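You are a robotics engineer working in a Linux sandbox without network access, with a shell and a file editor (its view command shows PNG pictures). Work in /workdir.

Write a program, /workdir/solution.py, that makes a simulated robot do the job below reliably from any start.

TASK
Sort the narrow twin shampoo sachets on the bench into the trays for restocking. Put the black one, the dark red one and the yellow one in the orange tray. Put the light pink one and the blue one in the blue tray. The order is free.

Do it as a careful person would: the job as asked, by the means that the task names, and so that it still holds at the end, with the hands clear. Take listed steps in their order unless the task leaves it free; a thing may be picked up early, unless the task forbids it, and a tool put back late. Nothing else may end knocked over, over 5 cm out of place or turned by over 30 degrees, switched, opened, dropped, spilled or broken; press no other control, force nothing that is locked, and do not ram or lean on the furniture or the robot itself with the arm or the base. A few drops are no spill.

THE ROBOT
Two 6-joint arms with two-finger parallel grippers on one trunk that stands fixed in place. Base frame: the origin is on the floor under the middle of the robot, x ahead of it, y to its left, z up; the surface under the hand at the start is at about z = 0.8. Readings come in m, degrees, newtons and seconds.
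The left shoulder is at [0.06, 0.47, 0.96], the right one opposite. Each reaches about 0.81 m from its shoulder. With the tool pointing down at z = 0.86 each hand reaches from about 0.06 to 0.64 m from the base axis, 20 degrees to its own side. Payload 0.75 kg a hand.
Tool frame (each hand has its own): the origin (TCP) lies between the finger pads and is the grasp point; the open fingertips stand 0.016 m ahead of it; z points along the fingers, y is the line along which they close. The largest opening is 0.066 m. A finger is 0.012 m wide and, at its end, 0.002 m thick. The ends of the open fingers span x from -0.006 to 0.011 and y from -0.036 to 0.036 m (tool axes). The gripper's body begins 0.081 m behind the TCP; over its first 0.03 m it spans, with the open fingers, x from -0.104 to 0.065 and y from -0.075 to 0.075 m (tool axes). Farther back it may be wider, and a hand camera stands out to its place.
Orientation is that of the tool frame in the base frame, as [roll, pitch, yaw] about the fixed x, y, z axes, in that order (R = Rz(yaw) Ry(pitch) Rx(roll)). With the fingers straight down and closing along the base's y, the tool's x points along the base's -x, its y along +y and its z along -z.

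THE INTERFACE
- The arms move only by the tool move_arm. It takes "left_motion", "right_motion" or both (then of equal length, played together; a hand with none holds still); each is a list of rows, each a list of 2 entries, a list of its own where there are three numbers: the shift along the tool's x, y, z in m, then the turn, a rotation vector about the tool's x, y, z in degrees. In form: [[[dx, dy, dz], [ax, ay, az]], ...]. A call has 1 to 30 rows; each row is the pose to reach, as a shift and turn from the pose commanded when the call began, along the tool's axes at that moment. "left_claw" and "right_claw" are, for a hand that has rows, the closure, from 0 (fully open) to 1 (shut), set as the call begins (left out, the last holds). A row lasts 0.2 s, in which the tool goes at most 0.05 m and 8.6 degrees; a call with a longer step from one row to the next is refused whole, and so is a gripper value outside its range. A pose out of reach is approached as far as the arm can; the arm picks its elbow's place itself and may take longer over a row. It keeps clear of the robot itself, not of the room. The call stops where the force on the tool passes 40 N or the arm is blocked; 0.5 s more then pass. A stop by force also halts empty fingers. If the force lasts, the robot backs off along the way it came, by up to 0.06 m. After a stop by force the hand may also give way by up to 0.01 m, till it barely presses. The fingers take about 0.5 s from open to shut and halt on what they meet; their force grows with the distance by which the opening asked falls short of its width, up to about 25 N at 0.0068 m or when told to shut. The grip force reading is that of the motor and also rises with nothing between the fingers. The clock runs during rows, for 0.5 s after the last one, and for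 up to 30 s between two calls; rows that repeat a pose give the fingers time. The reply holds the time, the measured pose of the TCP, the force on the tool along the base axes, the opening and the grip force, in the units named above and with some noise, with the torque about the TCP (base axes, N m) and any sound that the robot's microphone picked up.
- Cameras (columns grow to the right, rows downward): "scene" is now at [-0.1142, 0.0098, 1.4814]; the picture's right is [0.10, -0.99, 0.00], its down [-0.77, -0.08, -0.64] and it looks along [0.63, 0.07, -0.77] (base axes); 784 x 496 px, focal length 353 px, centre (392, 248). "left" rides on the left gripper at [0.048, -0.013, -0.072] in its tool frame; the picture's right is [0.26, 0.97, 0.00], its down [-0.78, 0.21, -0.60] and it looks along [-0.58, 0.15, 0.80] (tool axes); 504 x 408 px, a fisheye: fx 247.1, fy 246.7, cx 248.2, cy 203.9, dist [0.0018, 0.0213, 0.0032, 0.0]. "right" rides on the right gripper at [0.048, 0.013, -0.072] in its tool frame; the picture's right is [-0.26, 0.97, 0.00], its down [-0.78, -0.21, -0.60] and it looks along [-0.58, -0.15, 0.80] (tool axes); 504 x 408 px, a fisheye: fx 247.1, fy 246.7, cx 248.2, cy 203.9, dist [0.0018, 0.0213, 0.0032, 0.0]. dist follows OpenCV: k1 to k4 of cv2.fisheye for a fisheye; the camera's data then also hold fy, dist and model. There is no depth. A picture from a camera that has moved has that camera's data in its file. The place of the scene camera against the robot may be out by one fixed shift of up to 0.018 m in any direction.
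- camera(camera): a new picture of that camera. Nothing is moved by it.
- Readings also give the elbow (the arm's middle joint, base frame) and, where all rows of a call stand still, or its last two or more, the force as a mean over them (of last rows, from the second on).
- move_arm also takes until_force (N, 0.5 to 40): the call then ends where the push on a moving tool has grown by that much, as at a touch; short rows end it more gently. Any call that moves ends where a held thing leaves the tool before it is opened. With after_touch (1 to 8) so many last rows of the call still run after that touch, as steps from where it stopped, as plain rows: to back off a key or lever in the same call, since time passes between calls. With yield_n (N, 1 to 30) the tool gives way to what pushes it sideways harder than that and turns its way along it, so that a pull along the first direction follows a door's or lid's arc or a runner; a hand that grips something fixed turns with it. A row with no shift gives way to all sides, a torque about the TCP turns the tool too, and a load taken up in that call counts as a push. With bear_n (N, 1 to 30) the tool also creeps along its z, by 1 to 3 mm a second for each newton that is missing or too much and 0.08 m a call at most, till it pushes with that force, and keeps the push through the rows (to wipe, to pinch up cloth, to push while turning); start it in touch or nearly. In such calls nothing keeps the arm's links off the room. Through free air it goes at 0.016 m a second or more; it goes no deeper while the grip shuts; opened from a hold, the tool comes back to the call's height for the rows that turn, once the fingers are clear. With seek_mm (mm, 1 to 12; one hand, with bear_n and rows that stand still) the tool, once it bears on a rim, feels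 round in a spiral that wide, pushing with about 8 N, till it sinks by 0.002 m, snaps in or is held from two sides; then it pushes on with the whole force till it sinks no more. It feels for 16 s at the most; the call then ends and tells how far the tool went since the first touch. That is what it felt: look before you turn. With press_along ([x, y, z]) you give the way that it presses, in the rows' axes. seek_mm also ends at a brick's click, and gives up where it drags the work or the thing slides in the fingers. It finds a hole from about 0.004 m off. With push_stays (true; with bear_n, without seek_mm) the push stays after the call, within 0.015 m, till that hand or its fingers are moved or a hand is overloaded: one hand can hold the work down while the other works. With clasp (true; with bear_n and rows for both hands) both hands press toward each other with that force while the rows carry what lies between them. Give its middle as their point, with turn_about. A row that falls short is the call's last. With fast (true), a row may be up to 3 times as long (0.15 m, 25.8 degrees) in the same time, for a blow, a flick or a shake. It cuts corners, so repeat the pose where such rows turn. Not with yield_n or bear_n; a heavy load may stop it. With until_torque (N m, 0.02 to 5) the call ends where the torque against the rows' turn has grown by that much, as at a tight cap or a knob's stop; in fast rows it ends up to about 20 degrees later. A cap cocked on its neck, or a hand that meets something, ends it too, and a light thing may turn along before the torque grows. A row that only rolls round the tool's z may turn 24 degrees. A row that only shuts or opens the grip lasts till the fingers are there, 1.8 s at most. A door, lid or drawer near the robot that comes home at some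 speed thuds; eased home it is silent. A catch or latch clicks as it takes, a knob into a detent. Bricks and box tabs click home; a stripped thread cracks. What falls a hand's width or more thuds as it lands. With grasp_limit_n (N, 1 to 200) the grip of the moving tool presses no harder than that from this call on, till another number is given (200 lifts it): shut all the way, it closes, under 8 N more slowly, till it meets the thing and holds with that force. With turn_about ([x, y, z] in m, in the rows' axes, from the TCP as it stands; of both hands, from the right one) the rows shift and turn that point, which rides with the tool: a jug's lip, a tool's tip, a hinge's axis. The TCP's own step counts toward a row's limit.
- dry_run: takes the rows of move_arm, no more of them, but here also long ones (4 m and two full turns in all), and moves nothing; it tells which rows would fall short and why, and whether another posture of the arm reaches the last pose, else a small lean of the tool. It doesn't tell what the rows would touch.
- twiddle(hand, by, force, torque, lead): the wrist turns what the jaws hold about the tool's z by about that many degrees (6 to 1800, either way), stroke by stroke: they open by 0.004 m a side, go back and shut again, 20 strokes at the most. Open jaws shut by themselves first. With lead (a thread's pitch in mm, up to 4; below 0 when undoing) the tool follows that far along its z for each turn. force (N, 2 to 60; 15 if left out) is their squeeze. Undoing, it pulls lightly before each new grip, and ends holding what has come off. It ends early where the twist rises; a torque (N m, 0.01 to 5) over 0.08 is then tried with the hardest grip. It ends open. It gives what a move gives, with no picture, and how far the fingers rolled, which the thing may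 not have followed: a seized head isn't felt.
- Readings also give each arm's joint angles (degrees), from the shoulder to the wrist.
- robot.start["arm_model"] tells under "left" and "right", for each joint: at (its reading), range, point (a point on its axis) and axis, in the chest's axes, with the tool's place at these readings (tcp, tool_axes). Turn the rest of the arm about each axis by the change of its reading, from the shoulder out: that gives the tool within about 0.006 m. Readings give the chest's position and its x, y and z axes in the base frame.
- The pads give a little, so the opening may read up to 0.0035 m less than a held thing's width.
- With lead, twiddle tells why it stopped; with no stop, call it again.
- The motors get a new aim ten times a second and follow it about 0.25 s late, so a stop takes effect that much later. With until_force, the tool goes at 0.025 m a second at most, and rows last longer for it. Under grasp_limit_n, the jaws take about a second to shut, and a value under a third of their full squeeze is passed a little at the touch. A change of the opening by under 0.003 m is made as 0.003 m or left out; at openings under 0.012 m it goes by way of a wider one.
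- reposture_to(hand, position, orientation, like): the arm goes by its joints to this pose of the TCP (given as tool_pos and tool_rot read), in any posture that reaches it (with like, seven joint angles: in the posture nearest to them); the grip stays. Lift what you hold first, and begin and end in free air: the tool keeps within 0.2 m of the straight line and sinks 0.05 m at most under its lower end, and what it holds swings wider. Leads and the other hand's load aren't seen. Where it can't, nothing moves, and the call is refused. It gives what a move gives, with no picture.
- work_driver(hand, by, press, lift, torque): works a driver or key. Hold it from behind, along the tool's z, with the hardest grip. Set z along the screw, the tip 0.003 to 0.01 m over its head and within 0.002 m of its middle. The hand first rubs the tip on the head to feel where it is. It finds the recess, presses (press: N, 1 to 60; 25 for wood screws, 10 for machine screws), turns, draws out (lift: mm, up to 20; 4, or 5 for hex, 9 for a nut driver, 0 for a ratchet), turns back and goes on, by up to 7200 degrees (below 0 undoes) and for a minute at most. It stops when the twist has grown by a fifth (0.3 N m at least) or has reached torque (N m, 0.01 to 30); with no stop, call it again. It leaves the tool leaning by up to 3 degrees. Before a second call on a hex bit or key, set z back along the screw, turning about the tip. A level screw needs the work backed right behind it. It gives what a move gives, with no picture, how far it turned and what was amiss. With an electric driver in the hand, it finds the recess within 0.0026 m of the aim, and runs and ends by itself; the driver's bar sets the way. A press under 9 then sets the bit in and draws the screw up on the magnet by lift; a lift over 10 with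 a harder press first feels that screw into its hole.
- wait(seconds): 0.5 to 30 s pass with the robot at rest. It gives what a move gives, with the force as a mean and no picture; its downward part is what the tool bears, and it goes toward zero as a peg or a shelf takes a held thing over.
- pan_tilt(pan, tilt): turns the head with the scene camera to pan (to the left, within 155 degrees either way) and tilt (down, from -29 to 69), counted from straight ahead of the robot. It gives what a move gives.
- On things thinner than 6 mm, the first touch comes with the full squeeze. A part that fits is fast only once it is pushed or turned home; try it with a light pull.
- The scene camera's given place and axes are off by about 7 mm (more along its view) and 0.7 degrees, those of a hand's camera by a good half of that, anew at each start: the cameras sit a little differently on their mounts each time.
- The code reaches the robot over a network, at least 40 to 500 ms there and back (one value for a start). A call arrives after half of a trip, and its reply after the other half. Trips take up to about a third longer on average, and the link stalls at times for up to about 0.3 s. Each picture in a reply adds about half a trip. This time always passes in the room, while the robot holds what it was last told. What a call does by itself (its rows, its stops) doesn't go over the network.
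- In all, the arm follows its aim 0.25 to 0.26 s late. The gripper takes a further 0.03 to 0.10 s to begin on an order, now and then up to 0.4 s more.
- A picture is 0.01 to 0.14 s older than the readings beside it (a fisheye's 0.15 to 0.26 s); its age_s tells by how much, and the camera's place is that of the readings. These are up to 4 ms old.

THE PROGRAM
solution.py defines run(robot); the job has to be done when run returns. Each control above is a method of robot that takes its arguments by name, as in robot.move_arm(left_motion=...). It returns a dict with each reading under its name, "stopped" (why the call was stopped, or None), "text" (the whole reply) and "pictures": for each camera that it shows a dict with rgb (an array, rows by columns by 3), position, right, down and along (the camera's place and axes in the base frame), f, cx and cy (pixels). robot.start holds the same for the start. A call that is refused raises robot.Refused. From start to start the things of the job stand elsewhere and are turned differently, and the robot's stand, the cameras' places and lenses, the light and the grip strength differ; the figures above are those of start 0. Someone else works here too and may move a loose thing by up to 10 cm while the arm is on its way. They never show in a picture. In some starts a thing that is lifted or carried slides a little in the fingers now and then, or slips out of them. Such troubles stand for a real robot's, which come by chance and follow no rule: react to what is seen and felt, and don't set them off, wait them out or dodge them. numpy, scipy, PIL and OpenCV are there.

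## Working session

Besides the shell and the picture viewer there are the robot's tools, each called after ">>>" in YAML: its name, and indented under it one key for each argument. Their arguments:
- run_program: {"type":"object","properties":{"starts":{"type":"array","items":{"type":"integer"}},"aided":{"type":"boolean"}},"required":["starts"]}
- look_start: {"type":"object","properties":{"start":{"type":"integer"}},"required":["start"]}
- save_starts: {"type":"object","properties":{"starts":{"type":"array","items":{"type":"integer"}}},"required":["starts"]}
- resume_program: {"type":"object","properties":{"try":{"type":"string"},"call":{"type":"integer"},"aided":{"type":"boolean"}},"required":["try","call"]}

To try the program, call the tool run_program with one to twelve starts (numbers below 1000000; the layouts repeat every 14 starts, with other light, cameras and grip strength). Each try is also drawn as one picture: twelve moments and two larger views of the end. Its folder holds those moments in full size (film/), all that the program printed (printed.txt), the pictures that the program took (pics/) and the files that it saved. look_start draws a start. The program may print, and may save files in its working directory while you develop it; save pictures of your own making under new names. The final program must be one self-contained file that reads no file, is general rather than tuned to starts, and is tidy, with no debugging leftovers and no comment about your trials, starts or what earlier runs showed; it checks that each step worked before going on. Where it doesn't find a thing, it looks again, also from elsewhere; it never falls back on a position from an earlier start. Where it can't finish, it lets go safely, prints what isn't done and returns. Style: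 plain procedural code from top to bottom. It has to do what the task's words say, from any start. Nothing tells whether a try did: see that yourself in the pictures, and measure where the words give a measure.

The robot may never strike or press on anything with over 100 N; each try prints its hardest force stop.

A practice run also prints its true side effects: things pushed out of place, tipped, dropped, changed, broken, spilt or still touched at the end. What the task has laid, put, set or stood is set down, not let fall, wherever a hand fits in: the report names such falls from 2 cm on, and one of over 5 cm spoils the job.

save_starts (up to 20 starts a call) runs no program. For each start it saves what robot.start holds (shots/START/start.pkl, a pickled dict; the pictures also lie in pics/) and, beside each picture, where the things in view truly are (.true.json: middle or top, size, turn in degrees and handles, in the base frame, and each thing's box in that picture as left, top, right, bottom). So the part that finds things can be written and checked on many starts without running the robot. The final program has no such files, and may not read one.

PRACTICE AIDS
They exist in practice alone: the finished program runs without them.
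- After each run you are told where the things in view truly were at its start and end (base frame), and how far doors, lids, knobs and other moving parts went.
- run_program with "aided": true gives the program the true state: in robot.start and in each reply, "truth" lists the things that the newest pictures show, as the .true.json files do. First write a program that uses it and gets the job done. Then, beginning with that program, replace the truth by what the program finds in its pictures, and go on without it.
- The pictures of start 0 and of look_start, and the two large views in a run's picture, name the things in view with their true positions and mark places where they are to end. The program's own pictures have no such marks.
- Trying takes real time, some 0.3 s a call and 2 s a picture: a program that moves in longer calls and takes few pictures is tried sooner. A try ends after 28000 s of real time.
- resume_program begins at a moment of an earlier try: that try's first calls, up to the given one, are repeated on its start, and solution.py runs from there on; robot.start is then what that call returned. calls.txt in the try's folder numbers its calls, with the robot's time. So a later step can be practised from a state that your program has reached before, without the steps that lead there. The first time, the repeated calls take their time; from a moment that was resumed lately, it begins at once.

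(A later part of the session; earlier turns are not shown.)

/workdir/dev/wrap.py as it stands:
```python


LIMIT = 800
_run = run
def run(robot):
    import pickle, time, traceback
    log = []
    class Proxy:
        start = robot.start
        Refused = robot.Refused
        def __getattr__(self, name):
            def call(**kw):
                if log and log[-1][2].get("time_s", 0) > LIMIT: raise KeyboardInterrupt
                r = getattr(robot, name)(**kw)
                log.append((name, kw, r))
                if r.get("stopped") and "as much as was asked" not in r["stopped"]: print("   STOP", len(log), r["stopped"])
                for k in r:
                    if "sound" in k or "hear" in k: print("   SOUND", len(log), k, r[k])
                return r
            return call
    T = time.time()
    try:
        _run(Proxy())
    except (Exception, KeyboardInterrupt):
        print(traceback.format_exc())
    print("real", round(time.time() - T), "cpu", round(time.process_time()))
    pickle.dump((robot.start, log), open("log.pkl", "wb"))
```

```bash
cd /workdir/dev; ls; wc -l main.py wrap.py; sed -n 1,330p main.py
```

```text
calib.py
cams.py
crawl.py
e1.py
e2.py
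e3.py
e4.py
e5.py
e6.py
e7.py
ed.py
flat.py
lib0.py
lib1.py
main.py
main_v1.py
main_v2.py
main_v3.py
mont.py
p1.py
pile.py
pv.py
pv2.py
rel.py
replay.py
show.py
t1.py
t10.py
t11.py
t12.py
t13.py
t14.py
t15.py
t16.py
t17.py
t18.py
t19.py
t2.py
t20.py
t21.py
t22.py
t23.py
t3.py
t4.py
t5.py
t6.py
t7.py
t8.py
t9.py
vis0.py
wrap.py
  967 main.py
   27 wrap.py
  994 total
"""Sorts the twin shampoo sachets on the bench into the orange and the blue tray.

The scene camera finds the sachets and the trays roughly. A hand then aims with its own camera,
pinches a sachet across its middle, lowers it into its tray and looks whether it lies there.
Lengths are in metres, angles in degrees. A "spot" is (x, y, direction of the long side).
"""

from itertools import product

import cv2
import numpy as np
from scipy.ndimage import map_coordinates
from scipy.optimize import least_squares
from scipy.spatial.transform import Rotation

GOALS = {"yellow": "orange tray", "dark red": "orange tray", "black": "orange tray",
         "blue": "blue tray", "light pink": "blue tray"}
TRAYS = ("orange tray", "blue tray")
HANDS = ("left", "right")
LOOK_ALIKE = {"dark red": "light pink", "light pink": "dark red"}
VIEWPOINTS = (0, 25, -25, "left", "right")  # pan angles of the head, then the hands' cameras
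TRIES = 6

# The things: half lengths and half widths, and heights.
BENCH_Z = 0.80
SACHET = np.array([0.0675, 0.0235])
SACHET_Z = BENCH_Z + 0.008
TRAY_RIM = np.array([0.1025, 0.0725])
TRAY_FLOOR = np.array([0.089, 0.059])
TRAY_CORNER = 0.013
RIM_Z = BENCH_Z + 0.06
FLOOR_Z = BENCH_Z + 0.005

# The robot.
UPPER_ARM, FOREARM, WRIST_TO_TCP = 0.306, 0.300, 0.200
REACH, EASY_REACH = 0.586, 0.576
FINGERTIP = 0.016
FULL_OPENING = 0.066
RELEASE_OPENING = 0.054
PINCH_OPENING = 0.004  # holds a sachet doubled up without creasing it
TOUCH_FORCE = 4
CARRY_Z = BENCH_Z + 0.15


# ---------------------------------------------------------------- geometry

def wrap(angle, period=360):
    return (angle + period / 2) % period - period / 2


def turn(angle):
    """The plane rotation whose first column points along the angle."""
    c, s = np.cos(np.radians(angle)), np.sin(np.radians(angle))
    return np.array([[c, -s], [s, c]])


def bearing(vector):
    return np.degrees(np.arctan2(vector[1], vector[0]))


def leaning(lean):
    """The rotation that swings fingers that point down toward the level vector lean, by its length."""
    return Rotation.from_rotvec([lean[1], -lean[0], 0], degrees=True).as_matrix()


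def tool_axes(yaw, lean=(0, 0)):
    """Tool axes with x along yaw and the fingers down, then leant."""
    upright = np.diag([0.0, 0.0, -1.0])
    upright[:2, :2] = turn(yaw) * [1, -1]
    return leaning(lean) @ upright


def yaw_and_lean(axes):
    lean = turn(bearing(axes[:, 2]))[:, 0] * np.degrees(np.arccos(np.clip(-axes[2, 2], -1, 1)))
    return bearing(leaning(lean).T @ axes[:, 0]), lean


def gap(spot, other):
    return np.linalg.norm(spot[:2] - other[:2])


def skew(spot, other):
    return abs(wrap(spot[2] - other[2], 180))


def box_distance(points, spot, half, corner=0.0):
    """Signed distance of plane points from a rectangle with rounded corners."""
    over = np.abs((points - spot[:2]) @ turn(spot[2])) - (half - corner)
    return np.linalg.norm(np.maximum(over, 0), axis=-1) + np.minimum(over.max(-1), 0) - corner


def outline_points(spot, half, height):
    along = np.linspace(-1, 1, 25)
    sides = [np.column_stack([along, np.full(25, side)]) for side in (-1, 1)]
    loop = np.vstack(sides + [side[:, ::-1] for side in sides]) * half
    return np.column_stack([loop @ turn(spot[2]).T + spot[:2], np.full(len(loop), height)])


def rim_points(tray):
    return outline_points(tray, TRAY_RIM - 0.002, RIM_Z)


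def hand_clearance(position, axes, opening, points):
    """The least distance of the points from the hand, taken as tapered blocks along the tool's z."""
    jaw = opening / 2
    blocks = [  # z, least x, most x and half width in y: at the back, then at the front
        ((-0.040, -0.027, 0.031, jaw + 0.027), (0.016, -0.006, 0.010, jaw + 0.003)),
        ((-0.075, -0.029, 0.032, jaw + 0.029), (-0.040, -0.029, 0.032, jaw + 0.028)),
        ((-0.200, -0.035, 0.035, 0.076), (-0.075, -0.035, 0.035, 0.076)),
        ((-0.095, 0.030, 0.066, 0.026), (-0.068, 0.030, 0.062, 0.026)),
        ((-0.140, -0.118, -0.030, 0.023), (-0.097, -0.108, -0.030, 0.023))]
    x, y, z = ((points - position) @ axes).T
    least = np.inf
    for back, front in blocks:
        low, high, half = (np.interp(z, [back[0], front[0]], [back[i], front[i]]) for i in (1, 2, 3))
        over = np.array([np.maximum(low - x, x - high), np.abs(y) - half, np.maximum(back[0] - z, z - front[0])])
        least = min(least, (np.linalg.norm(np.maximum(over, 0), axis=0) + np.minimum(over.max(0), 0)).min())
    return least


# ---------------------------------------------------------------- the arms

def shoulder(state, hand):
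    start = state["robot"].start
    return np.add(start["chest position"], start["arm_model"][hand]["point"][1])


def true_tilt(state, hand, position):
    """The rotation from the hand as it is read to the hand as its camera has found it to hang."""
    return leaning(turn(bearing(position - shoulder(state, hand))) @ state["tilt"][hand])


def wrist_offset(state, hand, position, axes):
    """The way from the shoulder to the wrist, as the motors have it."""
    return position - WRIST_TO_TCP * true_tilt(state, hand, position).T @ axes[:, 2] - shoulder(state, hand)


def wrist_roll(state, hand, position, axes):
    """The angle of the last joint in this pose, or None where the arm doesn't get there with ease."""
    wrist = wrist_offset(state, hand, position, axes)
    span = np.linalg.norm(wrist)
    if not 0.2 < span < REACH + 0.001:
        return None
    rise = np.arcsin(wrist[2] / span) - np.arccos((FOREARM ** 2 + span ** 2 - UPPER_ARM ** 2) / (2 * FOREARM * span))
    forearm = np.append(turn(bearing(wrist))[:, 0] * np.cos(rise), np.sin(rise))
    if not -0.45 < forearm @ axes[:, 2] < 0.93:
        return None
    neutral = np.cross(np.cross(forearm, axes[:, 2]), axes[:, 2])
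    roll = bearing(neutral @ axes)
    return roll if abs(roll) < 160 else None


def least_lean(state, hand, position, reach=EASY_REACH, short=0.0):
    """The smallest outward lean with which the fingers reach the position, or point at it from so far short."""
    way = position - shoulder(state, hand)
    length, lever = np.linalg.norm(way), WRIST_TO_TCP + short
    spare = np.arccos(np.clip((length ** 2 + lever ** 2 - reach ** 2) / (2 * lever * length), -1, 1))
    lean = np.degrees(np.arccos(-way[2] / length) - spare) + state["tilt"][hand][0]
    return turn(bearing(way))[:, 0] * max(0.0, lean)


def within_reach(state, hand, position, axes, reach=REACH):
    """The position, drawn toward the shoulder as far as the arm's length demands."""
    wrist = wrist_offset(state, hand, position, axes)
    excess = np.hypot(*wrist[:2]) - np.sqrt(reach ** 2 - wrist[2] ** 2)
    return position - max(0.0, excess) * np.append(turn(bearing(wrist))[:, 0], 0)


def read_pose(state, hand):
    reading = state["reading"]
    return (np.array(reading[hand + "_tool_pos"]),
            Rotation.from_euler("xyz", reading[hand + "_tool_rot"], degrees=True).as_matrix())


def pose(state, hand):
    position, axes = read_pose(state, hand)
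    return position, true_tilt(state, hand, position) @ axes


def opening(state, hand):
    return state["reading"][hand + "_opening"]


def move(state, hand, position, axes, step=0.03):
    """Moves the hand along a line, by that step a row, turning it the way that its wrist allows."""
    begin, begin_axes = pose(state, hand)
    position = np.asarray(position, float)
    (yaw0, lean0), (yaw1, lean1) = yaw_and_lean(begin_axes), yaw_and_lean(axes)
    arm0 = bearing(wrist_offset(state, hand, begin, begin_axes))
    arm1 = bearing(wrist_offset(state, hand, position, axes))
    spin = wrap(yaw1 - arm1 - 180) - wrap(yaw0 - arm0 - 180) + wrap(arm1 - arm0)
    length, swing = np.linalg.norm(position - begin), np.linalg.norm(lean1 - lean0)
    count = int(max(length / step, np.hypot(spin, swing) / 6.5, (length + WRIST_TO_TCP * np.radians(swing)) / 0.04)) + 1
    way = []
    for part in np.arange(1, count + 1) / count:
        point = begin + part * (position - begin)
        point_axes = tool_axes(yaw0 + part * spin, lean0 + part * (lean1 - lean0))
        way.append((within_reach(state, hand, point, point_axes), true_tilt(state, hand, point).T @ point_axes))
    way.append(way[-1])
    origin, origin_axes = read_pose(state, hand)
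    while way:
        piece, way = way[:30], way[30:]
        rows = [[((point - origin) @ origin_axes).tolist(),
                 Rotation.from_matrix(origin_axes.T @ point_axes).as_rotvec(degrees=True).tolist()]
                for point, point_axes in piece]
        state["reading"] = state["robot"].move_arm(**{hand + "_motion": rows})
        if state["reading"]["stopped"]:
            return
        origin, origin_axes = piece[-1]


def arrive(state, hand, position, axes, step=0.03, within=0.008):
    """Moves the hand, and again where it was stopped or friction has left it short. Tells whether it got there."""
    for _ in range(3):
        move(state, hand, position, axes, step)
        if np.linalg.norm(pose(state, hand)[0] - within_reach(state, hand, position, axes)) < within:
            return True
    return False


def stand(state, hand, rows, **options):
    """Keeps the hand's aim for so many rows, while the options act."""
    state["reading"] = state["robot"].move_arm(**{hand + "_motion": [[[0, 0, 0], [0, 0, 0]]] * rows}, **options)


def line_up(state, hand, point, axes):
    """Brings the hand over the point, most exactly along the line on which the fingers close."""
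    for _ in range(5):
        position, now = pose(state, hand)
        along, across = (point - position[:2]) @ axes[:2, :2]
        if abs(along) < 0.006 and abs(across) < 0.002 and abs(now[:, 1] @ axes[:, 2]) < 0.02:
            return
        move(state, hand, [*point, position[2]], axes)


def feel_down(state, hand):
    """Lets the hand sink till its fingertips bear lightly on something. Tells whether they do."""
    for _ in range(8):
        before, axes = pose(state, hand)
        stand(state, hand, 5, bear_n=TOUCH_FORCE, press_along=(-axes[2]).tolist())
        if before[2] - pose(state, hand)[0][2] < 0.0015:
            return True
    return False


def lift(state, hand, height):
    position, axes = pose(state, hand)
    if position[2] < height - 0.01:
        arrive(state, hand, np.array([*position[:2], height]), axes)


def set_opening(state, hand, width):
    for _ in range(3):
        stand(state, hand, 1, **{hand + "_claw": 1 - width / FULL_OPENING})
        if not state["reading"]["stopped"] and opening(state, hand) > width - 0.004:
            return


def pinch(state, hand):
    """Closes the fingers, easing their tips off the surface as far as they stick on it. Tells whether they closed."""
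    ease = np.clip(state["reading"][hand + "_wrist_force"][2] / 2000, 0.003, 0.007)
    for rise in (ease, 0.003, 0.003):
        position, axes = pose(state, hand)
        move(state, hand, position + [0, 0, rise], axes)
        set_opening(state, hand, PINCH_OPENING)
        print("    pinch", round(rise, 4), (pose(state, hand)[0] - position).round(4), opening(state, hand), state["reading"][hand + "_finger_force"])
        if opening(state, hand) < PINCH_OPENING + 0.005:
            break
    return opening(state, hand) < 0.02


def park(state, hand):
    """Takes the hand up and to its own side, out of the other arm's way and the scene camera's view."""
    place = shoulder(state, hand) + [0.16, 0, 0.17]
    if np.linalg.norm(pose(state, hand)[0] - place) > 0.05:
        lift(state, hand, CARRY_Z - 0.02)
        move(state, hand, place, tool_axes(180))


# ---------------------------------------------------------------- pictures

def project(picture, points):
    x, y, z = np.moveaxis((points - picture["position"]) @ picture["axes"], -1, 0)
    if picture.get("model") == "fisheye":
        radius = np.hypot(x, y) + 1e-9
        angle = np.arctan2(radius, z)
        scale = angle * np.polyval([*picture["dist"][::-1], 1], angle ** 2) / radius
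    else:
        scale = 1 / np.maximum(z, 1e-6)
    return np.stack([picture["cx"] + picture["f"] * scale * x,
                     picture["cy"] + picture.get("fy", picture["f"]) * scale * y], -1)


def take_picture(state, camera):
    """A new picture, with each pixel's redness, yellowness and lightness counted from those of the bench's wood."""
    picture = dict(state["robot"].camera(camera=camera)["pictures"][camera])
    picture["position"] = np.array(picture["position"], float)
    picture["axes"] = np.column_stack([picture["right"], picture["down"], picture["along"]])
    red, green, blue = np.moveaxis(np.log(cv2.GaussianBlur(np.float32(picture["rgb"]), (0, 0), 0.7) + 8), -1, 0)
    tones = np.dstack([red - green, green - blue, (red + green + blue) / 3])
    sample = tones[::3, ::3].reshape(-1, 3)
    sample = sample[sample[:, 2] > 3.9]
    wood = state["wood"].get(camera, np.array([0.28, 0.44, 4.65]))
    for radius in (0.14, 0.10, 0.08, 0.06):
        alike = sample[np.abs(sample[:, :2] - wood[:2]).max(1) < radius]
        if len(alike) > 600:
            wood = np.median(alike, axis=0)
    state["wood"][camera] = wood
    picture["tones"] = np.float32(tones - wood)
    picture["open"] = np.ones(tones.shape[:2], np.uint8)
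    return picture


def measure_mount(state, hand, picture):
    """Finds from the open fingertips in the picture how far the camera sits off its given place on the hand."""
    position, axes = read_pose(state, hand)
    jaw = opening(state, hand) / 2
    _, patches = cv2.connectedComponents(np.uint8(picture["tones"][..., 2] < -0.62), connectivity=4)
    tips, seen = [], []
    for side in (-1, 1):
        tip = np.array([0.008, side * (jaw + 0.001), 0.017])
        local = np.array([tip, tip + [0.001, -side * 0.0007, 0.001], [0.002, side * (jaw + 0.004), 0]])
        expected, beyond, pad = project(picture, position + local @ axes.T)
        column, row = np.round(pad).astype(int)
        around = patches[row - 8:row + 9, column - 8:column + 9]
        if not around.any():
            return
        pixels = np.argwhere(patches == np.bincount(around[around > 0]).argmax())[:, ::-1]
        pixels = pixels[np.linalg.norm(pixels - expected, axis=1) < 50]
        if not len(pixels):
```

```bash
cd /workdir/dev; sed -n 330,680p main.py
```

```text
        if not len(pixels):
            return
        outward = pixels @ (beyond - expected) / np.linalg.norm(beyond - expected)
        tips.append(tip)
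        seen.append(pixels[outward > outward.max() - 1.5].mean(0))
    fit = least_squares(lambda shift: (project(picture, position + (tips + shift) @ axes.T) - seen).ravel(),
                        np.zeros(3), x_scale=0.001)
    if np.abs(fit.fun).max() < 2 and np.abs(fit.x).max() < 0.014:
        state["mount"][hand].append(fit.x)


def hand_picture(state, hand):
    """A picture from the hand, with the camera's place corrected and the fingers masked."""
    picture = take_picture(state, hand)
    if opening(state, hand) > FULL_OPENING - 0.002:
        measure_mount(state, hand, picture)
    position, read_axes = read_pose(state, hand)
    axes = pose(state, hand)[1]
    mount = np.median(state["mount"][hand], axis=0) if state["mount"][hand] else 0
    picture["position"] = position + axes @ ((picture["position"] - position) @ read_axes - mount)
    picture["axes"] = axes @ read_axes.T @ picture["axes"]
    jaw = opening(state, hand) / 2
    for side in (-1, 1):
        outline = np.array([[x, side * (jaw + thick), z]
                            for z, low, high, width in zip(np.linspace(0.017, -0.05, 12), np.linspace(-0.006, -0.031, 12),
                                                           np.linspace(0.009, 0.033, 12), np.linspace(0.003, 0.031, 12))
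                            for x in (low, high) for thick in (0, width)])
        pixels = np.int32(project(picture, position + outline @ axes.T))
        pixels = np.vstack([pixels, pixels + [0, len(picture["open"])]])
        cv2.fillConvexPoly(picture["open"], cv2.convexHull(pixels), 0)
    rows, columns = np.indices(picture["open"].shape)
    picture["open"][np.hypot(columns - picture["cx"], rows - picture["cy"]) > picture["f"] * 1.05] = 0
    picture["open"] = cv2.erode(picture["open"], np.ones((7, 7), np.uint8))
    return picture


def colour_masks(tones, blur):
    """Sorts pixels by colour. Pink and dark red are told apart by their surroundings, blur pixels wide."""
    red, yellow, light = np.moveaxis(tones, -1, 0)
    reddish = (red - yellow > 0.33) & (red > -0.12) & (yellow < -0.2) & (yellow > -0.62 - 0.3 * red)
    pinkish = cv2.GaussianBlur(np.float32(reddish * (light - red + 0.3)), (0, 0), blur) > 0
    purple = (red > -0.2) & (yellow < -0.62 - 0.3 * red)
    deep_blue = (red < -0.48) & (yellow < 0.52 * red - 0.31)
    blue = (red < -0.35) & (yellow < -0.28) & (light > -0.9) & ~deep_blue
    grey = (red + yellow < -0.33) & (red > -0.42) & (red < 0) & (yellow < -0.15) & ~(reddish | blue)
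    black = (grey & (light < -0.3)) | ((light < -0.85) & (red < 0.05) & ~deep_blue & ~blue)
    return {"yellow": (yellow > 0.33) & (red > -0.33) & (red < 0.17) & (light > -0.7),
            "light pink": reddish & pinkish, "dark red": reddish & ~pinkish, "blue": blue, "black": black,
            "orange tray": (red > 0.24) & (yellow > -0.08), "blue tray": deep_blue, "pale": grey & ~black,
            "back": grey, "purple": purple,
            "wood": ((np.abs(red) < 0.17) & (np.abs(yellow) < 0.25) & (red + yellow > -0.27) & (light > -0.85)
                     & (np.abs(red - 0.6 * yellow) < 0.16))}


def holds(state, hand):
    """Whether the closed fingers feel a sachet or, failing that, the camera sees something stick out of them."""
    if opening(state, hand) > 0.02:
        return False
    if state["reading"][hand + "_finger_force"] > 0.35:
        return True
    picture = take_picture(state, hand)
    position, axes = read_pose(state, hand)
    beside_tips = np.array(list(product(np.linspace(0.015, 0.03, 8), np.linspace(-0.006, 0.006, 7), [0.012])))
    columns, rows = np.int32(project(picture, position + beside_tips @ axes.T)).T
    masks = colour_masks(picture["tones"], 5)
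    ground = (masks["wood"] | masks["orange tray"] | masks["blue tray"])[rows, columns].mean()
    print("    holds?", state["reading"][hand + "_finger_force"], round(ground, 2))
    return ground < 0.75


def top_view(picture, middle, half, step, height):
    """The picture laid on a level grid at that height: a mask for each colour, and the grid's points."""
    xs, ys = (np.arange(m - h, m + h, step) for m, h in zip(middle[:2], np.broadcast_to(half, 2)))
    points = np.dstack(np.meshgrid(xs, ys, indexing="ij"))
    pixels = np.float32(project(picture, np.dstack([points, np.full(points.shape[:2], height)])))
    seen = cv2.remap(picture["open"], pixels, None, cv2.INTER_NEAREST) > 0
    tones = cv2.remap(picture["tones"], pixels, None, cv2.INTER_LINEAR)
    view = {name: mask & seen for name, mask in colour_masks(tones, 0.015 / step).items()}
    view.update(seen=seen, light=tones[..., 2], points=points, step=step, eye=picture["position"])
    return view


def grown(view, mask, width):
    """The mask widened by the width, or narrowed where that is below zero."""
    size = 2 * max(1, round(abs(width) / view["step"])) + 1
    disc = cv2.getStructuringElement(cv2.MORPH_ELLIPSE, (size, size))
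    return (cv2.dilate if width > 0 else cv2.erode)(np.uint8(mask), disc) > 0


def distance_from(view, mask):
    return cv2.distanceTransform(np.uint8(~mask), cv2.DIST_L2, 5) * view["step"]


def border_on_wood(view, mask):
    """The points at which the mask borders on bare wood, midway through the blurred seam between the two."""
    to_mask, to_wood = distance_from(view, mask), distance_from(view, grown(view, view["wood"], -0.002))
    body = to_mask < to_wood - 0.002
    return view["points"][body & ~grown(view, body, -view["step"]) & (to_mask + to_wood < 0.022)]


def best_box(view, value, half, handicap=0.0):
    """The spot of the rectangle with the highest values inside it and the lowest round it, and its score."""
    reach = np.linalg.norm(half) + 0.012
    line = np.arange(-round(reach / view["step"]), round(reach / view["step"]) + 1) * view["step"]
    grid = np.dstack(np.meshgrid(line, line, indexing="ij"))
    best, best_score = None, -np.inf
    for angle in range(0, 180, 6):
        distance = box_distance(grid, np.array([0, 0, angle]), half)
        inside, round_it = distance < 0, (distance > 0.002) & (distance < 0.012)
        kernel = np.float32(inside / inside.sum() - 0.7 * round_it / round_it.sum())
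        scores = cv2.filter2D(np.float32(value), -1, kernel, borderType=cv2.BORDER_CONSTANT) - handicap
        cell = np.unravel_index(scores.argmax(), scores.shape)
        if scores[cell] > best_score:
            best, best_score = np.append(view["points"][cell], angle), scores[cell]
    return best, best_score


def share(mask, region):
    return (mask & region).sum() / max(1, region.sum())


def wood_grain(picture, middle):
    """A view of the bench, with the fine pattern of its bare wood."""
    view = top_view(picture, middle, 0.16, 0.0015, BENCH_Z)
    bare = np.float32(grown(view, view["wood"], -0.004))
    fine, coarse = (cv2.GaussianBlur(view["light"] * bare, (0, 0), blur) / (cv2.GaussianBlur(bare, (0, 0), blur) + 1e-3)
                    for blur in (1.2, 6))
    view["grain"] = bare * (fine - coarse)
    return view


def measure_tilt(state, hand, high_picture, low_picture):
    """Finds how the hand really hangs, from how the wood's grain spreads between two pictures on its way down."""
    position = pose(state, hand)[0]
    middle = 0.7 * position + 0.3 * low_picture["position"]
    high, low = wood_grain(high_picture, middle), wood_grain(low_picture, middle)
    bare = low["grain"][::2, ::2] != 0
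    if bare.sum() < 500 or high["eye"][2] - low["eye"][2] < 0.04:
        return
    grain, points = low["grain"][::2, ::2][bare], low["points"][::2, ::2][bare]
    rays = np.column_stack([points, np.full(len(points), BENCH_Z)]) - low["eye"]

    def grain_from_high(errors):  # the hand's lean, its height in mm, and its unread turn between the pictures
        tilted = rays @ leaning(errors[:2]).T
        hits = low["eye"] + tilted * (BENCH_Z - low["eye"][2] - errors[2] / 1000) / tilted[:, 2:]
        back = (hits - high["eye"]) @ leaning(errors[:2]) @ Rotation.from_rotvec(errors[3:], degrees=True).as_matrix()
        places = high["eye"][:2] + back[:, :2] * (BENCH_Z - high["eye"][2]) / back[:, 2:]
        return map_coordinates(high["grain"], ((places - high["points"][0, 0]) / high["step"]).T, order=1)

    def likeness(errors):
        other = grain_from_high(errors)
        return other @ grain / (np.linalg.norm(other) * np.linalg.norm(grain[other != 0]) + 1e-9)

    errors = max((np.array([*guess, 0, 0, 0], float) for guess in product(range(-8, 9), range(-8, 9), (-6, 0, 6))),
                 key=likeness)
    stiffness = 1 / np.array([5, 5, 10, 0.5, 0.5, 0.5]) ** 2
    for _ in range(8):
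        other = grain_from_high(errors)
        slopes = np.array([grain_from_high(errors + step) - grain_from_high(errors - step)
                           for step in 0.05 * np.eye(6)]) / 0.1
        weighted = slopes * (other != 0) / (4 * grain.var() + 16 * (grain - other) ** 2)
        errors += np.linalg.solve(weighted @ slopes.T + np.diag(stiffness), weighted @ (grain - other) - stiffness * errors)
    print("    tilt", errors.round(1), likeness(errors).round(2))
    if likeness(errors) > 0.7:
        state["tilt"][hand] += errors[:2] @ turn(bearing(position - shoulder(state, hand)))


# ---------------------------------------------------------------- finding the things

def tray_distance(view, points, tray):
    """Signed distance of points of a view at the rim's height from the outline that the tray has in it."""
    normals = turn(np.arange(0, 360, 5))[:, 0].T
    scale = (view["eye"][2] - RIM_Z) / (view["eye"][2] - BENCH_Z)
    rim, floor = (np.abs(normals) @ (half - TRAY_CORNER) + TRAY_CORNER for half in (TRAY_RIM, TRAY_FLOOR))
    normals = normals @ turn(tray[2]).T
    foot = scale * floor + (1 - scale) * normals @ (view["eye"][:2] - tray[:2])
    return ((points - tray[:2]) @ normals.T - np.maximum(rim, foot)).max(-1)


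def fit_tray(view, name, start, expected):
    """Fits the tray's outline to a view at the rim's height, from a rough spot. Gives (misfit, spot), or None."""
    border = border_on_wood(view, view[name])
    near = border[np.abs(tray_distance(view, border, start)) < 0.05]
    if len(near) * view["step"] < 0.1:
        return None
    fit = np.append(start, 0.0)  # the spot, and how far blur has widened the outline
    for scale in (0.01, 0.003):
        fit = least_squares(lambda q: np.concatenate([tray_distance(view, near, q) - q[3],
                                                      np.tile(0.1 * (q[:2] - expected[:2]), 16), np.full(9, q[3])]),
                            fit, loss="cauchy", f_scale=scale, x_scale=[0.001, 0.001, 1, 0.001]).x
    distance = tray_distance(view, view["points"][::2, ::2], fit) - fit[3]
    own, wood = view[name][::2, ::2], view["wood"][::2, ::2]
    inside, outside = distance < -0.006, (distance > 0.008) & (distance < 0.04)
    right, wrong = (own & inside).sum(), 0.3 * (wood & inside).sum() + (own & outside).sum()
    if abs(fit[3]) > 0.012 or right * (2 * view["step"]) ** 2 < 0.002 or wrong > 0.12 * right:
        return None
    misfit = np.minimum(np.abs(tray_distance(view, border, fit) - fit[3]), 0.008).sum()
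    return misfit + 5 * gap(fit, expected) + 0.003 * skew(fit, expected), fit[:3]


def find_tray(view, name, expected=None):
    """The spot of the tray in a view at the rim's height, or None. What the view hides of it is as expected."""
    handicap = 0 if expected is None else 0.3 * np.linalg.norm(view["points"] - expected[:2], axis=-1)
    rough, _ = best_box(view, 1.0 * view[name] - 0.5 * view["wood"], TRAY_RIM, handicap)
    starts = [rough, rough + [0, 0, 90]] + ([] if expected is None else [expected])
    fits = [fit_tray(view, name, start, start if expected is None else expected) for start in starts]
    fits = [fit for fit in fits if fit is not None]
    return min(fits, key=lambda fit: fit[0])[1] if fits else None


def fit_sachet(view, body, spot):
    """Refines a rough spot so that an outline follows the border of the sachet's body, which may lie folded."""
    border = border_on_wood(view, grown(view, grown(view, body, 0.003), -0.003))
    border = border[box_distance(border, spot, SACHET) < 0.012]
    fits = [least_squares(lambda q: np.concatenate([box_distance(border, q[:3], q[3:]), 2 * (q[3:] - size),
                                                    0.3 * (q[:2] - spot[:2])]),
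                          np.append(spot, size), loss="soft_l1", f_scale=0.002, x_scale=[0.001, 0.001, 1, 0.001, 0.001])
            for size in (SACHET, SACHET * [1, 0.5])]
    return fits[int(fits[1].cost < 0.7 * fits[0].cost)].x[:3]


def find_sachet(view, looks, allowed, expected=None):
    """The spot of a sachet with one of these looks in the allowed part of a view at its height, or None."""
    coloured = np.any([view[look] for look in looks], axis=0)
    coloured &= ~grown(view, grown(view, coloured, -0.036), 0.04)  # too wide for a sachet
    own = coloured & allowed
    ground = view["wood"] | view["orange tray"] | view["blue tray"]
    handicap = 0 if expected is None else np.minimum(np.linalg.norm(view["points"] - expected[:2], axis=-1), 0.12)
    for _ in range(4):
        body = own | (view["pale"] & grown(view, own, 0.02))
        spot, score = best_box(view, 0.3 * own + 0.7 * body - 0.5 * view["wood"], SACHET, handicap)
        if score < 0.45:
            return None
        distance = box_distance(view["points"], spot, SACHET)
        inside, round_it = distance < 0, (distance > 0.005) & (distance < 0.02) & view["seen"]
        if (share(own, inside) > 0.15 and share(view["purple"], inside) < 0.1
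                and share(ground, round_it) > 0.4 and share(coloured, round_it) < 0.25):
            return fit_sachet(view, body, spot)
        own &= distance > 0.02
    return None


def bench_top(view):
    """The part of a view that the bench's top takes up."""
    _, patches, sizes, _ = cv2.connectedComponentsWithStats(np.uint8(grown(view, view["wood"], -0.02)))
    top = np.zeros(patches.shape, np.uint8)
    if len(sizes) > 1:
        largest = np.uint8(patches == 1 + sizes[1:, cv2.CC_STAT_AREA].argmax())
        cv2.fillConvexPoly(top, cv2.convexHull(cv2.findNonZero(largest)), 1)
    return grown(view, top, 0.02)


def behind_tray(view, tray, margin):
    """The part of a view at the sachets' height that the tray covers."""
    scale = (view["eye"][2] - RIM_Z) / (view["eye"][2] - SACHET_Z)
    return tray_distance(view, view["eye"][:2] + scale * (view["points"] - view["eye"][:2]), tray) < margin


def overview(state, viewpoint):
    """A picture of the bench with the arms out of the way."""
    for hand in HANDS:
        park(state, hand)
    if viewpoint in HANDS:
        arrive(state, viewpoint, shoulder(state, viewpoint) * [1, 0.35, 1] + [0.33, 0, 0.12], tool_axes(180))
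        return hand_picture(state, viewpoint)
    state["reading"] = state["robot"].pan_tilt(pan=viewpoint, tilt=48)
    return take_picture(state, "scene")


def searches(state, on_bench, covered):
    """What to look for, the surest first: (colour, the looks that it may have, where it may lie)."""
    done, bare = state["done"], on_bench & ~state.get("clutter", np.False_)
    moved = [colour for colour in GOALS if colour in state["handled"] and colour not in done]
    looks = {colour: [colour] + [name for name in done if name == LOOK_ALIKE.get(colour)] for colour in GOALS}
    return ([(colour, looks[colour], on_bench) for colour in GOALS if colour not in state["handled"]]
            + [(colour, looks[colour], bare) for colour in moved]
            + [(colour, [colour], bare) for colour in done]
            + [(colour, [colour, "back"], bare) for colour in moved]
            + [(colour, [colour], ~on_bench & ~covered[GOALS[colour]]) for colour in moved])


def survey(state, viewpoint):
    """Looks over the bench for the trays, and for the sachets that lie outside their own."""
    picture = overview(state, viewpoint)
    middle, half = (0.48, 0.0), (0.42, 0.75)
    view = top_view(picture, middle, half, 0.003, RIM_Z)
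    for name in TRAYS:
        tray = find_tray(view, name, state["trays"].get(name))
        if tray is not None:
            state["trays"][name] = tray
    view = state["view"] = top_view(picture, middle, half, 0.0025, SACHET_Z)
    spans = [np.linalg.norm(view["points"] - shoulder(state, hand)[:2], axis=-1) for hand in HANDS]
    near = bench_top(view) & (np.minimum(*spans) < 0.82)
    covered = {name: behind_tray(view, tray, 0.006) for name, tray in state["trays"].items()}
    on_bench = ~np.any([np.zeros_like(near), *covered.values()], axis=0)
    found, taken = {}, np.zeros_like(near)
    for colour, looks, where in searches(state, on_bench, covered):
        if colour not in found:
            spot = find_sachet(view, looks, near & where & ~taken, state["sachets"].get(colour))
            if spot is not None:
                found[colour], state["looks"][colour] = spot, looks
                taken |= box_distance(view["points"], spot, SACHET) < 0.005
    state["sachets"] = found
    state["done"] = [colour for colour in state["done"] if colour not in found]
    if "clutter" not in state:
        other_things = on_bench & ~view["wood"] & ~taken
        state["clutter"] = grown(view, grown(view, other_things, -0.008), 0.028)
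    print("survey", viewpoint, {k: v.round(3).tolist() for k, v in {**state["trays"], **found}.items()}, {k: v for k, v in state["looks"].items() if "back" in v})


def sight_sachet(state, hand, colour, expected):
    """The sachet's spot as the hand's camera sees it now, or None."""
    state["picture"] = hand_picture(state, hand)
    view = top_view(state["picture"], expected, 0.2, 0.001, SACHET_Z)
    return find_sachet(view, state["looks"][colour], view["seen"], expected)


def sight_tray(state, hand, name, expected):
    """The tray's spot as the hand's camera sees it now, or None."""
    state["picture"] = hand_picture(state, hand)
    return find_tray(top_view(state["picture"], expected, 0.26, 0.002, RIM_Z), name, expected)


def area_in_tray(picture, tray, looks):
    """How much with one of these looks lies in the tray, counted in sachets."""
    view = top_view(picture, tray, 0.14, 0.002, FLOOR_Z + 0.01)
    inside = box_distance(view["points"], tray, TRAY_FLOOR) < 0.005
    coloured = grown(view, grown(view, np.any([view[look] for look in looks], axis=0), -0.002), 0.002)
    return (coloured & inside).sum() * view["step"] ** 2 / (4 * SACHET.prod())


# ---------------------------------------------------------------- planning

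def bias(state):
    """How far the hands' cameras see things from where the surveys have them."""
    return np.append(np.median(state["offsets"] or [[0, 0]], axis=0), 0)


def note_offset(state, seen, surveyed):
    """Learns the bias from a thing seen both ways, unless it has been moved in between."""
    if gap(seen, surveyed) < 0.055:
        state["offsets"].append(seen[:2] - surveyed[:2])


def tip_depth(axes, width):
    """How far below the TCP the lowest corner of the fingertips lies."""
    return -FINGERTIP * axes[2, 2] + 0.007 * abs(axes[2, 0]) + (width / 2 + 0.002) * abs(axes[2, 1])


def plan_grasp(state, hand, colour, spot):
    """The easiest way for the hand to straddle the sachet, as (cost, position, axes), or None."""
```

```bash
cd /workdir/dev; sed -n 680,1000p main.py; cat wrap.py; cat ed.py
```

```text
    """The easiest way for the hand to straddle the sachet, as (cost, position, axes), or None."""
    shift, far_off = bias(state), np.zeros((1, 3))
    rims = np.vstack([far_off] + [rim_points(tray + shift) for tray in state["trays"].values()])
    others = np.vstack([far_off] + [outline_points(other + shift, SACHET * size, SACHET_Z) for size in (1, 0.5)
                                    for name, other in state["sachets"].items() if name != colour])
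    now = yaw_and_lean(pose(state, hand)[1])[0]
    plans = []
    for flip, pitch, slide in product((0, 180), (0, -10, 10, -20, 20, -30, 30, -40, 40), (0, -0.015, 0.015, -0.03, 0.03)):
        yaw = spot[2] + flip
        along = turn(yaw)[:, 0]
        axes = tool_axes(yaw, pitch * along)
        position = np.append(spot[:2] + slide * along, BENCH_Z + tip_depth(axes, FULL_OPENING))
        roll = wrist_roll(state, hand, position + [0, 0, 0.03], axes)
        if roll is None:
            continue
        room = min(hand_clearance(position + [0, 0, rise], axes, FULL_OPENING, rims) for rise in (0, 0.03))
        span = np.linalg.norm(wrist_offset(state, hand, position, axes))
        if room > 0:
            crowding = max(0, 0.008 - hand_clearance(position, axes, FULL_OPENING, others))
            cost = (abs(pitch) + 1000 * abs(slide) + 0.02 * abs(roll) + 0.04 * abs(wrap(yaw - now))
                    + 2000 * max(0, 0.015 - room) + 4000 * crowding + 500 * max(0, span - 0.57))
            plans.append((cost, position, axes))
    return min(plans, key=lambda plan: plan[0], default=None)


def plan_release(state, hand, tray, pile=0, overhang=0.0):
    """Where the hand best lets go in the tray, as (cost, position, axes), or None.

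    The tray holds a pile of so many sachets, and the held one's middle lies by the overhang along the tool's x.
    """
    rim = rim_points(tray)
    floor = FLOOR_Z + 0.010 + 0.007 * pile
    shifts = (0, -0.008, 0.008, -0.016, 0.016)
    best = None
    for along, across, askew, flip in product(shifts, shifts, (0, -10, 10), (0, 180)):
        yaw = tray[2] + askew + flip
        point = tray[:2] + turn(tray[2]) @ [along, across] - overhang * turn(yaw)[:, 0]
        slack = (TRAY_FLOOR - np.abs([along, across]) - np.abs(turn(askew)) @ SACHET).min()
        lean = least_lean(state, hand, np.append(point, floor + 0.03), REACH)
        axes = tool_axes(yaw, lean)
        for rise in (0, 0.006, 0.012, 0.02, 0.03):
            position = np.append(point, floor + rise + tip_depth(axes, RELEASE_OPENING))
            cost = (600 * (position[2] - floor - FINGERTIP) + 100 * np.hypot(along, across) + 0.1 * abs(askew)
                    + np.interp(np.linalg.norm(lean), [0, 36, 90], [0, 3.6, 200]) + 1500 * max(0, 0.01 - slack))
            if best is not None and cost > best[0]:
                break
            roll = wrist_roll(state, hand, within_reach(state, hand, position, axes), axes)
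            if roll is None:
                break
            room = min(hand_clearance(position + [0, 0, up], axes, RELEASE_OPENING, rim) for up in (0, 0.025))
            cost += 0.03 * abs(roll) + 1500 * max(0, 0.01 - room)
            if room > -0.003 and (best is None or cost < best[0]):
                best = (cost, position, axes)
    return best


def plan_approach(state, hand, name):
    """The release as far as the surveys tell. A tray that seems just out of reach may stand a little nearer."""
    tray = state["trays"][name] + bias(state)
    inward = np.append(turn(bearing(shoulder(state, hand) - tray))[:, 0], 0)
    for doubt in (0, 0.03, 0.06):
        plan = plan_release(state, hand, tray + doubt * inward)
        if plan is not None:
            return plan[0] + 3000 * doubt, *plan[1:]
    return None


def plan_handover(state, giver, taker):
    """A free spot on the bench at which one hand can lay a sachet down for the other, or None."""
    view = state["view"]
    free = distance_from(view, ~grown(view, view["wood"], 0.003))
    options = []
    for x, y in product(np.arange(0.3, 0.45, 0.03), np.arange(-0.15, 0.16, 0.03)):
        room = free.flat[np.linalg.norm(view["points"] - [x, y], axis=-1).argmin()]
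        spans = [np.hypot(*([x, y] - shoulder(state, hand)[:2])) for hand in (giver, taker)]
        if room > 0.08 and spans[0] < 0.62 and spans[1] < 0.56:
            options.append((min(room, 0.11) - 0.3 * max(spans[0] - 0.05, spans[1]), x, y))
    if not options:
        return None
    _, x, y = max(options)
    return np.array([x, y, bearing([x, y] - shoulder(state, giver)[:2])])


def plan_job(state, colour):
    """The best way to move the sachet on, as (cost, hand, spot for a handover or None), or None."""
    if GOALS[colour] not in state["trays"]:
        return None
    grasps = {hand: plan_grasp(state, hand, colour, state["sachets"][colour] + bias(state)) for hand in HANDS}
    releases = {hand: plan_approach(state, hand, GOALS[colour]) for hand in HANDS}
    options = []
    for giver, taker in product(HANDS, HANDS):
        if grasps[giver] is None or releases[taker] is None:
            continue
        cost = grasps[giver][0] + releases[taker][0]
        if giver == taker:
            options.append((cost, giver, None))
        elif (spot := plan_handover(state, giver, taker)) is not None:
            options.append((cost + 50, giver, spot))
    return min(options, key=lambda option: option[0], default=None)


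# ---------------------------------------------------------------- the steps of the job

def aim_at_sachet(state, hand, colour, spot, distance):
    """Hovers that far from the sachet and looks, till it is seen where it was expected. Gives its spot, or None."""
    for _ in range(4):
        plan = plan_grasp(state, hand, colour, spot)
        if plan is None:
            return None
        _, position, axes = plan
        now, now_axes = pose(state, hand)
        aside = np.cross(now - position, axes[:, 2])
        if np.linalg.norm(aside) > 0.05 or now_axes[:, 0] @ axes[:, 0] < 0.9:
            lift(state, hand, CARRY_Z - 0.03)
            arrive(state, hand, position - 0.12 * axes[:, 2] + 0.015 * axes[:, 0], axes)
        if np.linalg.norm(pose(state, hand)[0] - (position - distance * axes[:, 2] + 0.015 * axes[:, 0])) > 0.008:
            arrive(state, hand, position - distance * axes[:, 2] + 0.015 * axes[:, 0], axes)
        expected, spot = spot, sight_sachet(state, hand, colour, spot)
        if spot is None or (gap(spot, expected) < 0.02 and skew(spot, expected) < 10):
            return spot
    return None


def pick(state, hand, colour):
    """Pinches the sachet and lifts it. Tells whether the hand has got it."""
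    rough = state["sachets"][colour]
    spot = aim_at_sachet(state, hand, colour, rough + bias(state), 0.12)
    if spot is None:
        return False
    high_picture = state["picture"]
    spot = aim_at_sachet(state, hand, colour, spot, 0.04)
    if spot is None:
        return False
    note_offset(state, spot, rough)
    measure_tilt(state, hand, high_picture, state["picture"])

    for _ in range(3):
        spot = aim_at_sachet(state, hand, colour, spot, 0.03)
        plan = None if spot is None else plan_grasp(state, hand, colour, spot)
        if plan is None:
            return False
        _, position, axes = plan
        line_up(state, hand, position[:2], axes)
        move(state, hand, position + [0, 0, 0.01], axes, 0.01)
        touched = feel_down(state, hand)
        seen = sight_sachet(state, hand, colour, spot)
        if seen is not None:
            spot = seen
            along, across = (spot[:2] - pose(state, hand)[0][:2]) @ turn(yaw_and_lean(axes)[0])
            print(f"  {colour}: at the touch z {pose(state, hand)[0][2]:.4f}, off {along:.4f} {across:.4f}, tilt {state['tilt'][hand].round(1)}")
            if touched and abs(along) < 0.04 and abs(across) < 0.008:
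                state["handled"].add(colour)
                state["origin"], state["overhang"] = spot, along
                if pinch(state, hand):
                    lift(state, hand, CARRY_Z)
                    return holds(state, hand)
                set_opening(state, hand, FULL_OPENING)
        lift(state, hand, position[2] + 0.045)
    return False


def lay_on_bench(state, hand, spot):
    """Sets the held sachet down at a free spot and lets go."""
    position = np.append(spot[:2], BENCH_Z + 0.03)
    options = [tool_axes(spot[2] + flip, least_lean(state, hand, position + [0, 0, 0.03])) for flip in (0, 180)]
    axes = min(options, key=lambda option: abs(wrist_roll(state, hand, position, option) or 180))
    position[2] = BENCH_Z + 0.005 + tip_depth(axes, FULL_OPENING)
    lift(state, hand, CARRY_Z)
    arrive(state, hand, np.append(position[:2], CARRY_Z), axes)
    arrive(state, hand, position + [0, 0, 0.03], axes)
    arrive(state, hand, position, axes, 0.008, 0.004)
    set_opening(state, hand, FULL_OPENING)


def look_at_tray(state, hand, name, tray, yaw):
    """Hovers with the tray's near end in the camera's view. Gives the tray's spot, or None."""
    aim = np.append(tray[:2] + 0.06 * turn(yaw)[:, 0], RIM_Z)
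    lean = max(least_lean(state, hand, aim, short=0.11), least_lean(state, hand, np.append(tray[:2], RIM_Z), REACH),
               key=np.linalg.norm)
    axes = tool_axes(yaw, lean)
    position = aim - 0.11 * axes[:, 2]
    position[2] = max(position[2], CARRY_Z)
    lift(state, hand, RIM_Z + 0.05)
    arrive(state, hand, within_reach(state, hand, position, axes, EASY_REACH), axes)
    return sight_tray(state, hand, name, tray)


def place(state, hand, name):
    """Carries the held sachet into the tray and lets go there. Tells whether it did."""
    tray = state["trays"][name] + bias(state)
    pile = sum(GOALS[colour] == name for colour in state["done"])
    plan = plan_approach(state, hand, name)
    for _ in range(5):
        if plan is None or not holds(state, hand):
            return False
        expected, tray = tray, look_at_tray(state, hand, name, tray, yaw_and_lean(plan[2])[0])
        print("  tray", None if tray is None else tray.round(4))
        if tray is None or not holds(state, hand):
            return False
        note_offset(state, tray, state["trays"][name])
        plan = plan_release(state, hand, tray, pile, state["overhang"])
        if plan is None or gap(tray, expected) > 0.03 or skew(tray, expected) > 10:
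            continue

        _, position, axes = plan
        above = np.append(position[:2], RIM_Z + 0.06)
        above_axes = tool_axes(yaw_and_lean(axes)[0], least_lean(state, hand, above))
        arrive(state, hand, above, above_axes)
        close = sight_tray(state, hand, name, tray)  # from here only its long sides show
        print("  close", None if close is None else close.round(4))
        sideways = turn(tray[2])[:, 1]
        drift = 0.0 if close is None else (close - tray)[:2] @ sideways
        if abs(drift) > 0.015:
            tray = close
            continue
        position = position + np.append(drift * sideways, 0)
        line_up(state, hand, position[:2], above_axes)
        move(state, hand, position + [0, 0, 0.03], axes, 0.01)
        arrive(state, hand, position, axes, 0.008, 0.004)
        miss = pose(state, hand)[0] - position
        print("  release", round(plan[0], 1), position.round(4), miss.round(4), np.round(yaw_and_lean(axes)[1]), state["reading"][hand + "_finger_force"])
        down = np.linalg.norm(miss) < 0.015
        if down:
            set_opening(state, hand, RELEASE_OPENING)
            stand(state, hand, 3)
        arrive(state, hand, above, above_axes)
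        if down:
            return True
    return False


def lies_in_tray(state, hand, colour):
    """Looks with the empty hand whether the sachet lies in its tray."""
    name = GOALS[colour]
    plan = plan_approach(state, hand, name)
    if plan is None:
        return False
    set_opening(state, hand, FULL_OPENING)
    tray = look_at_tray(state, hand, name, state["trays"][name] + bias(state), yaw_and_lean(plan[2])[0])
    if tray is None:
        return False
    print("  in tray", {look: round(float(area_in_tray(state["picture"], tray, [look])), 2) for look in [*GOALS, "back"]})
    return area_in_tray(state["picture"], tray, [colour]) > 0.25


def next_job(state):
    """Looks, if need be from several places, for a sachet that can be moved on: (colour, hand, handover), or None."""
    tries = state["tries"]
    for viewpoint in VIEWPOINTS:
        survey(state, viewpoint)
        jobs = [(job[0] + 20 * tries[colour], colour, *job[1:]) for colour in state["sachets"]
                if tries[colour] < TRIES and (job := plan_job(state, colour)) is not None]
        if jobs:
            return min(jobs, key=lambda job: job[0])[1:]
        if len(state["done"]) == len(GOALS):
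            break
    return None


def sort_sachets(state):
    while (job := next_job(state)) is not None:
        colour, hand, handover = job
        state["tries"][colour] += 1
        print(job, state["reading"]["time_s"])
        got_it = pick(state, hand, colour)
        if got_it and handover is not None:
            lay_on_bench(state, hand, handover + bias(state))
        elif got_it:
            if not place(state, hand, GOALS[colour]) and holds(state, hand):
                lay_on_bench(state, hand, state["origin"])
            elif lies_in_tray(state, hand, colour):
                state["done"].append(colour)
        if opening(state, hand) < FULL_OPENING - 0.002:
            set_opening(state, hand, FULL_OPENING)


def run(robot):
    state = {"robot": robot, "reading": robot.start, "wood": {}, "tilt": {hand: np.zeros(2) for hand in HANDS},
             "mount": {hand: [] for hand in HANDS}, "offsets": [],
             "trays": {}, "sachets": {}, "looks": {}, "tries": dict.fromkeys(GOALS, 0), "handled": set(), "done": []}
    for hand in HANDS:
        hand_picture(state, hand)
    sort_sachets(state)
    for hand in HANDS:
        park(state, hand)
    for colour, goal in GOALS.items():
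        if colour not in state["done"]:
            print(f"Not done: the {colour} sachet isn't seen in the {goal}.")


LIMIT = 800
_run = run
def run(robot):
    import pickle, time, traceback
    log = []
    class Proxy:
        start = robot.start
        Refused = robot.Refused
        def __getattr__(self, name):
            def call(**kw):
                if log and log[-1][2].get("time_s", 0) > LIMIT: raise KeyboardInterrupt
                r = getattr(robot, name)(**kw)
                log.append((name, kw, r))
                if r.get("stopped") and "as much as was asked" not in r["stopped"]: print("   STOP", len(log), r["stopped"])
                for k in r:
                    if "sound" in k or "hear" in k: print("   SOUND", len(log), k, r[k])
                return r
            return call
    T = time.time()
    try:
        _run(Proxy())
    except (Exception, KeyboardInterrupt):
        print(traceback.format_exc())
    print("real", round(time.time() - T), "cpu", round(time.process_time()))
    pickle.dump((robot.start, log), open("log.pkl", "wb"))
import re
class Ed:
    def __init__(s,f='main.py'): s.f=f; s.s=open(f).read()
    def rep(s,a,b):
        assert s.s.count(a)==1,(s.s.count(a),a)
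        s.s=s.s.replace(a,b)
    def _m(s,name):
        m=re.search(r'^def %s\(.*?(?=^\n\n|\Z)'%name,s.s,re.S|re.M); assert m,name
        return m
    def func(s,name,new):
        m=s._m(name); s.s=s.s[:m.start()]+new.strip('\n')+'\n'+s.s[m.end():]
    def before(s,name,new):
        m=s._m(name); s.s=s.s[:m.start()]+new.strip('\n')+'\n\n\n'+s.s[m.start():]
    def drop(s,name):
        m=s._m(name); s.s=s.s[:m.start()]+s.s[m.end()+2:]
    def save(s): open(s.f,'w').write(s.s)
```

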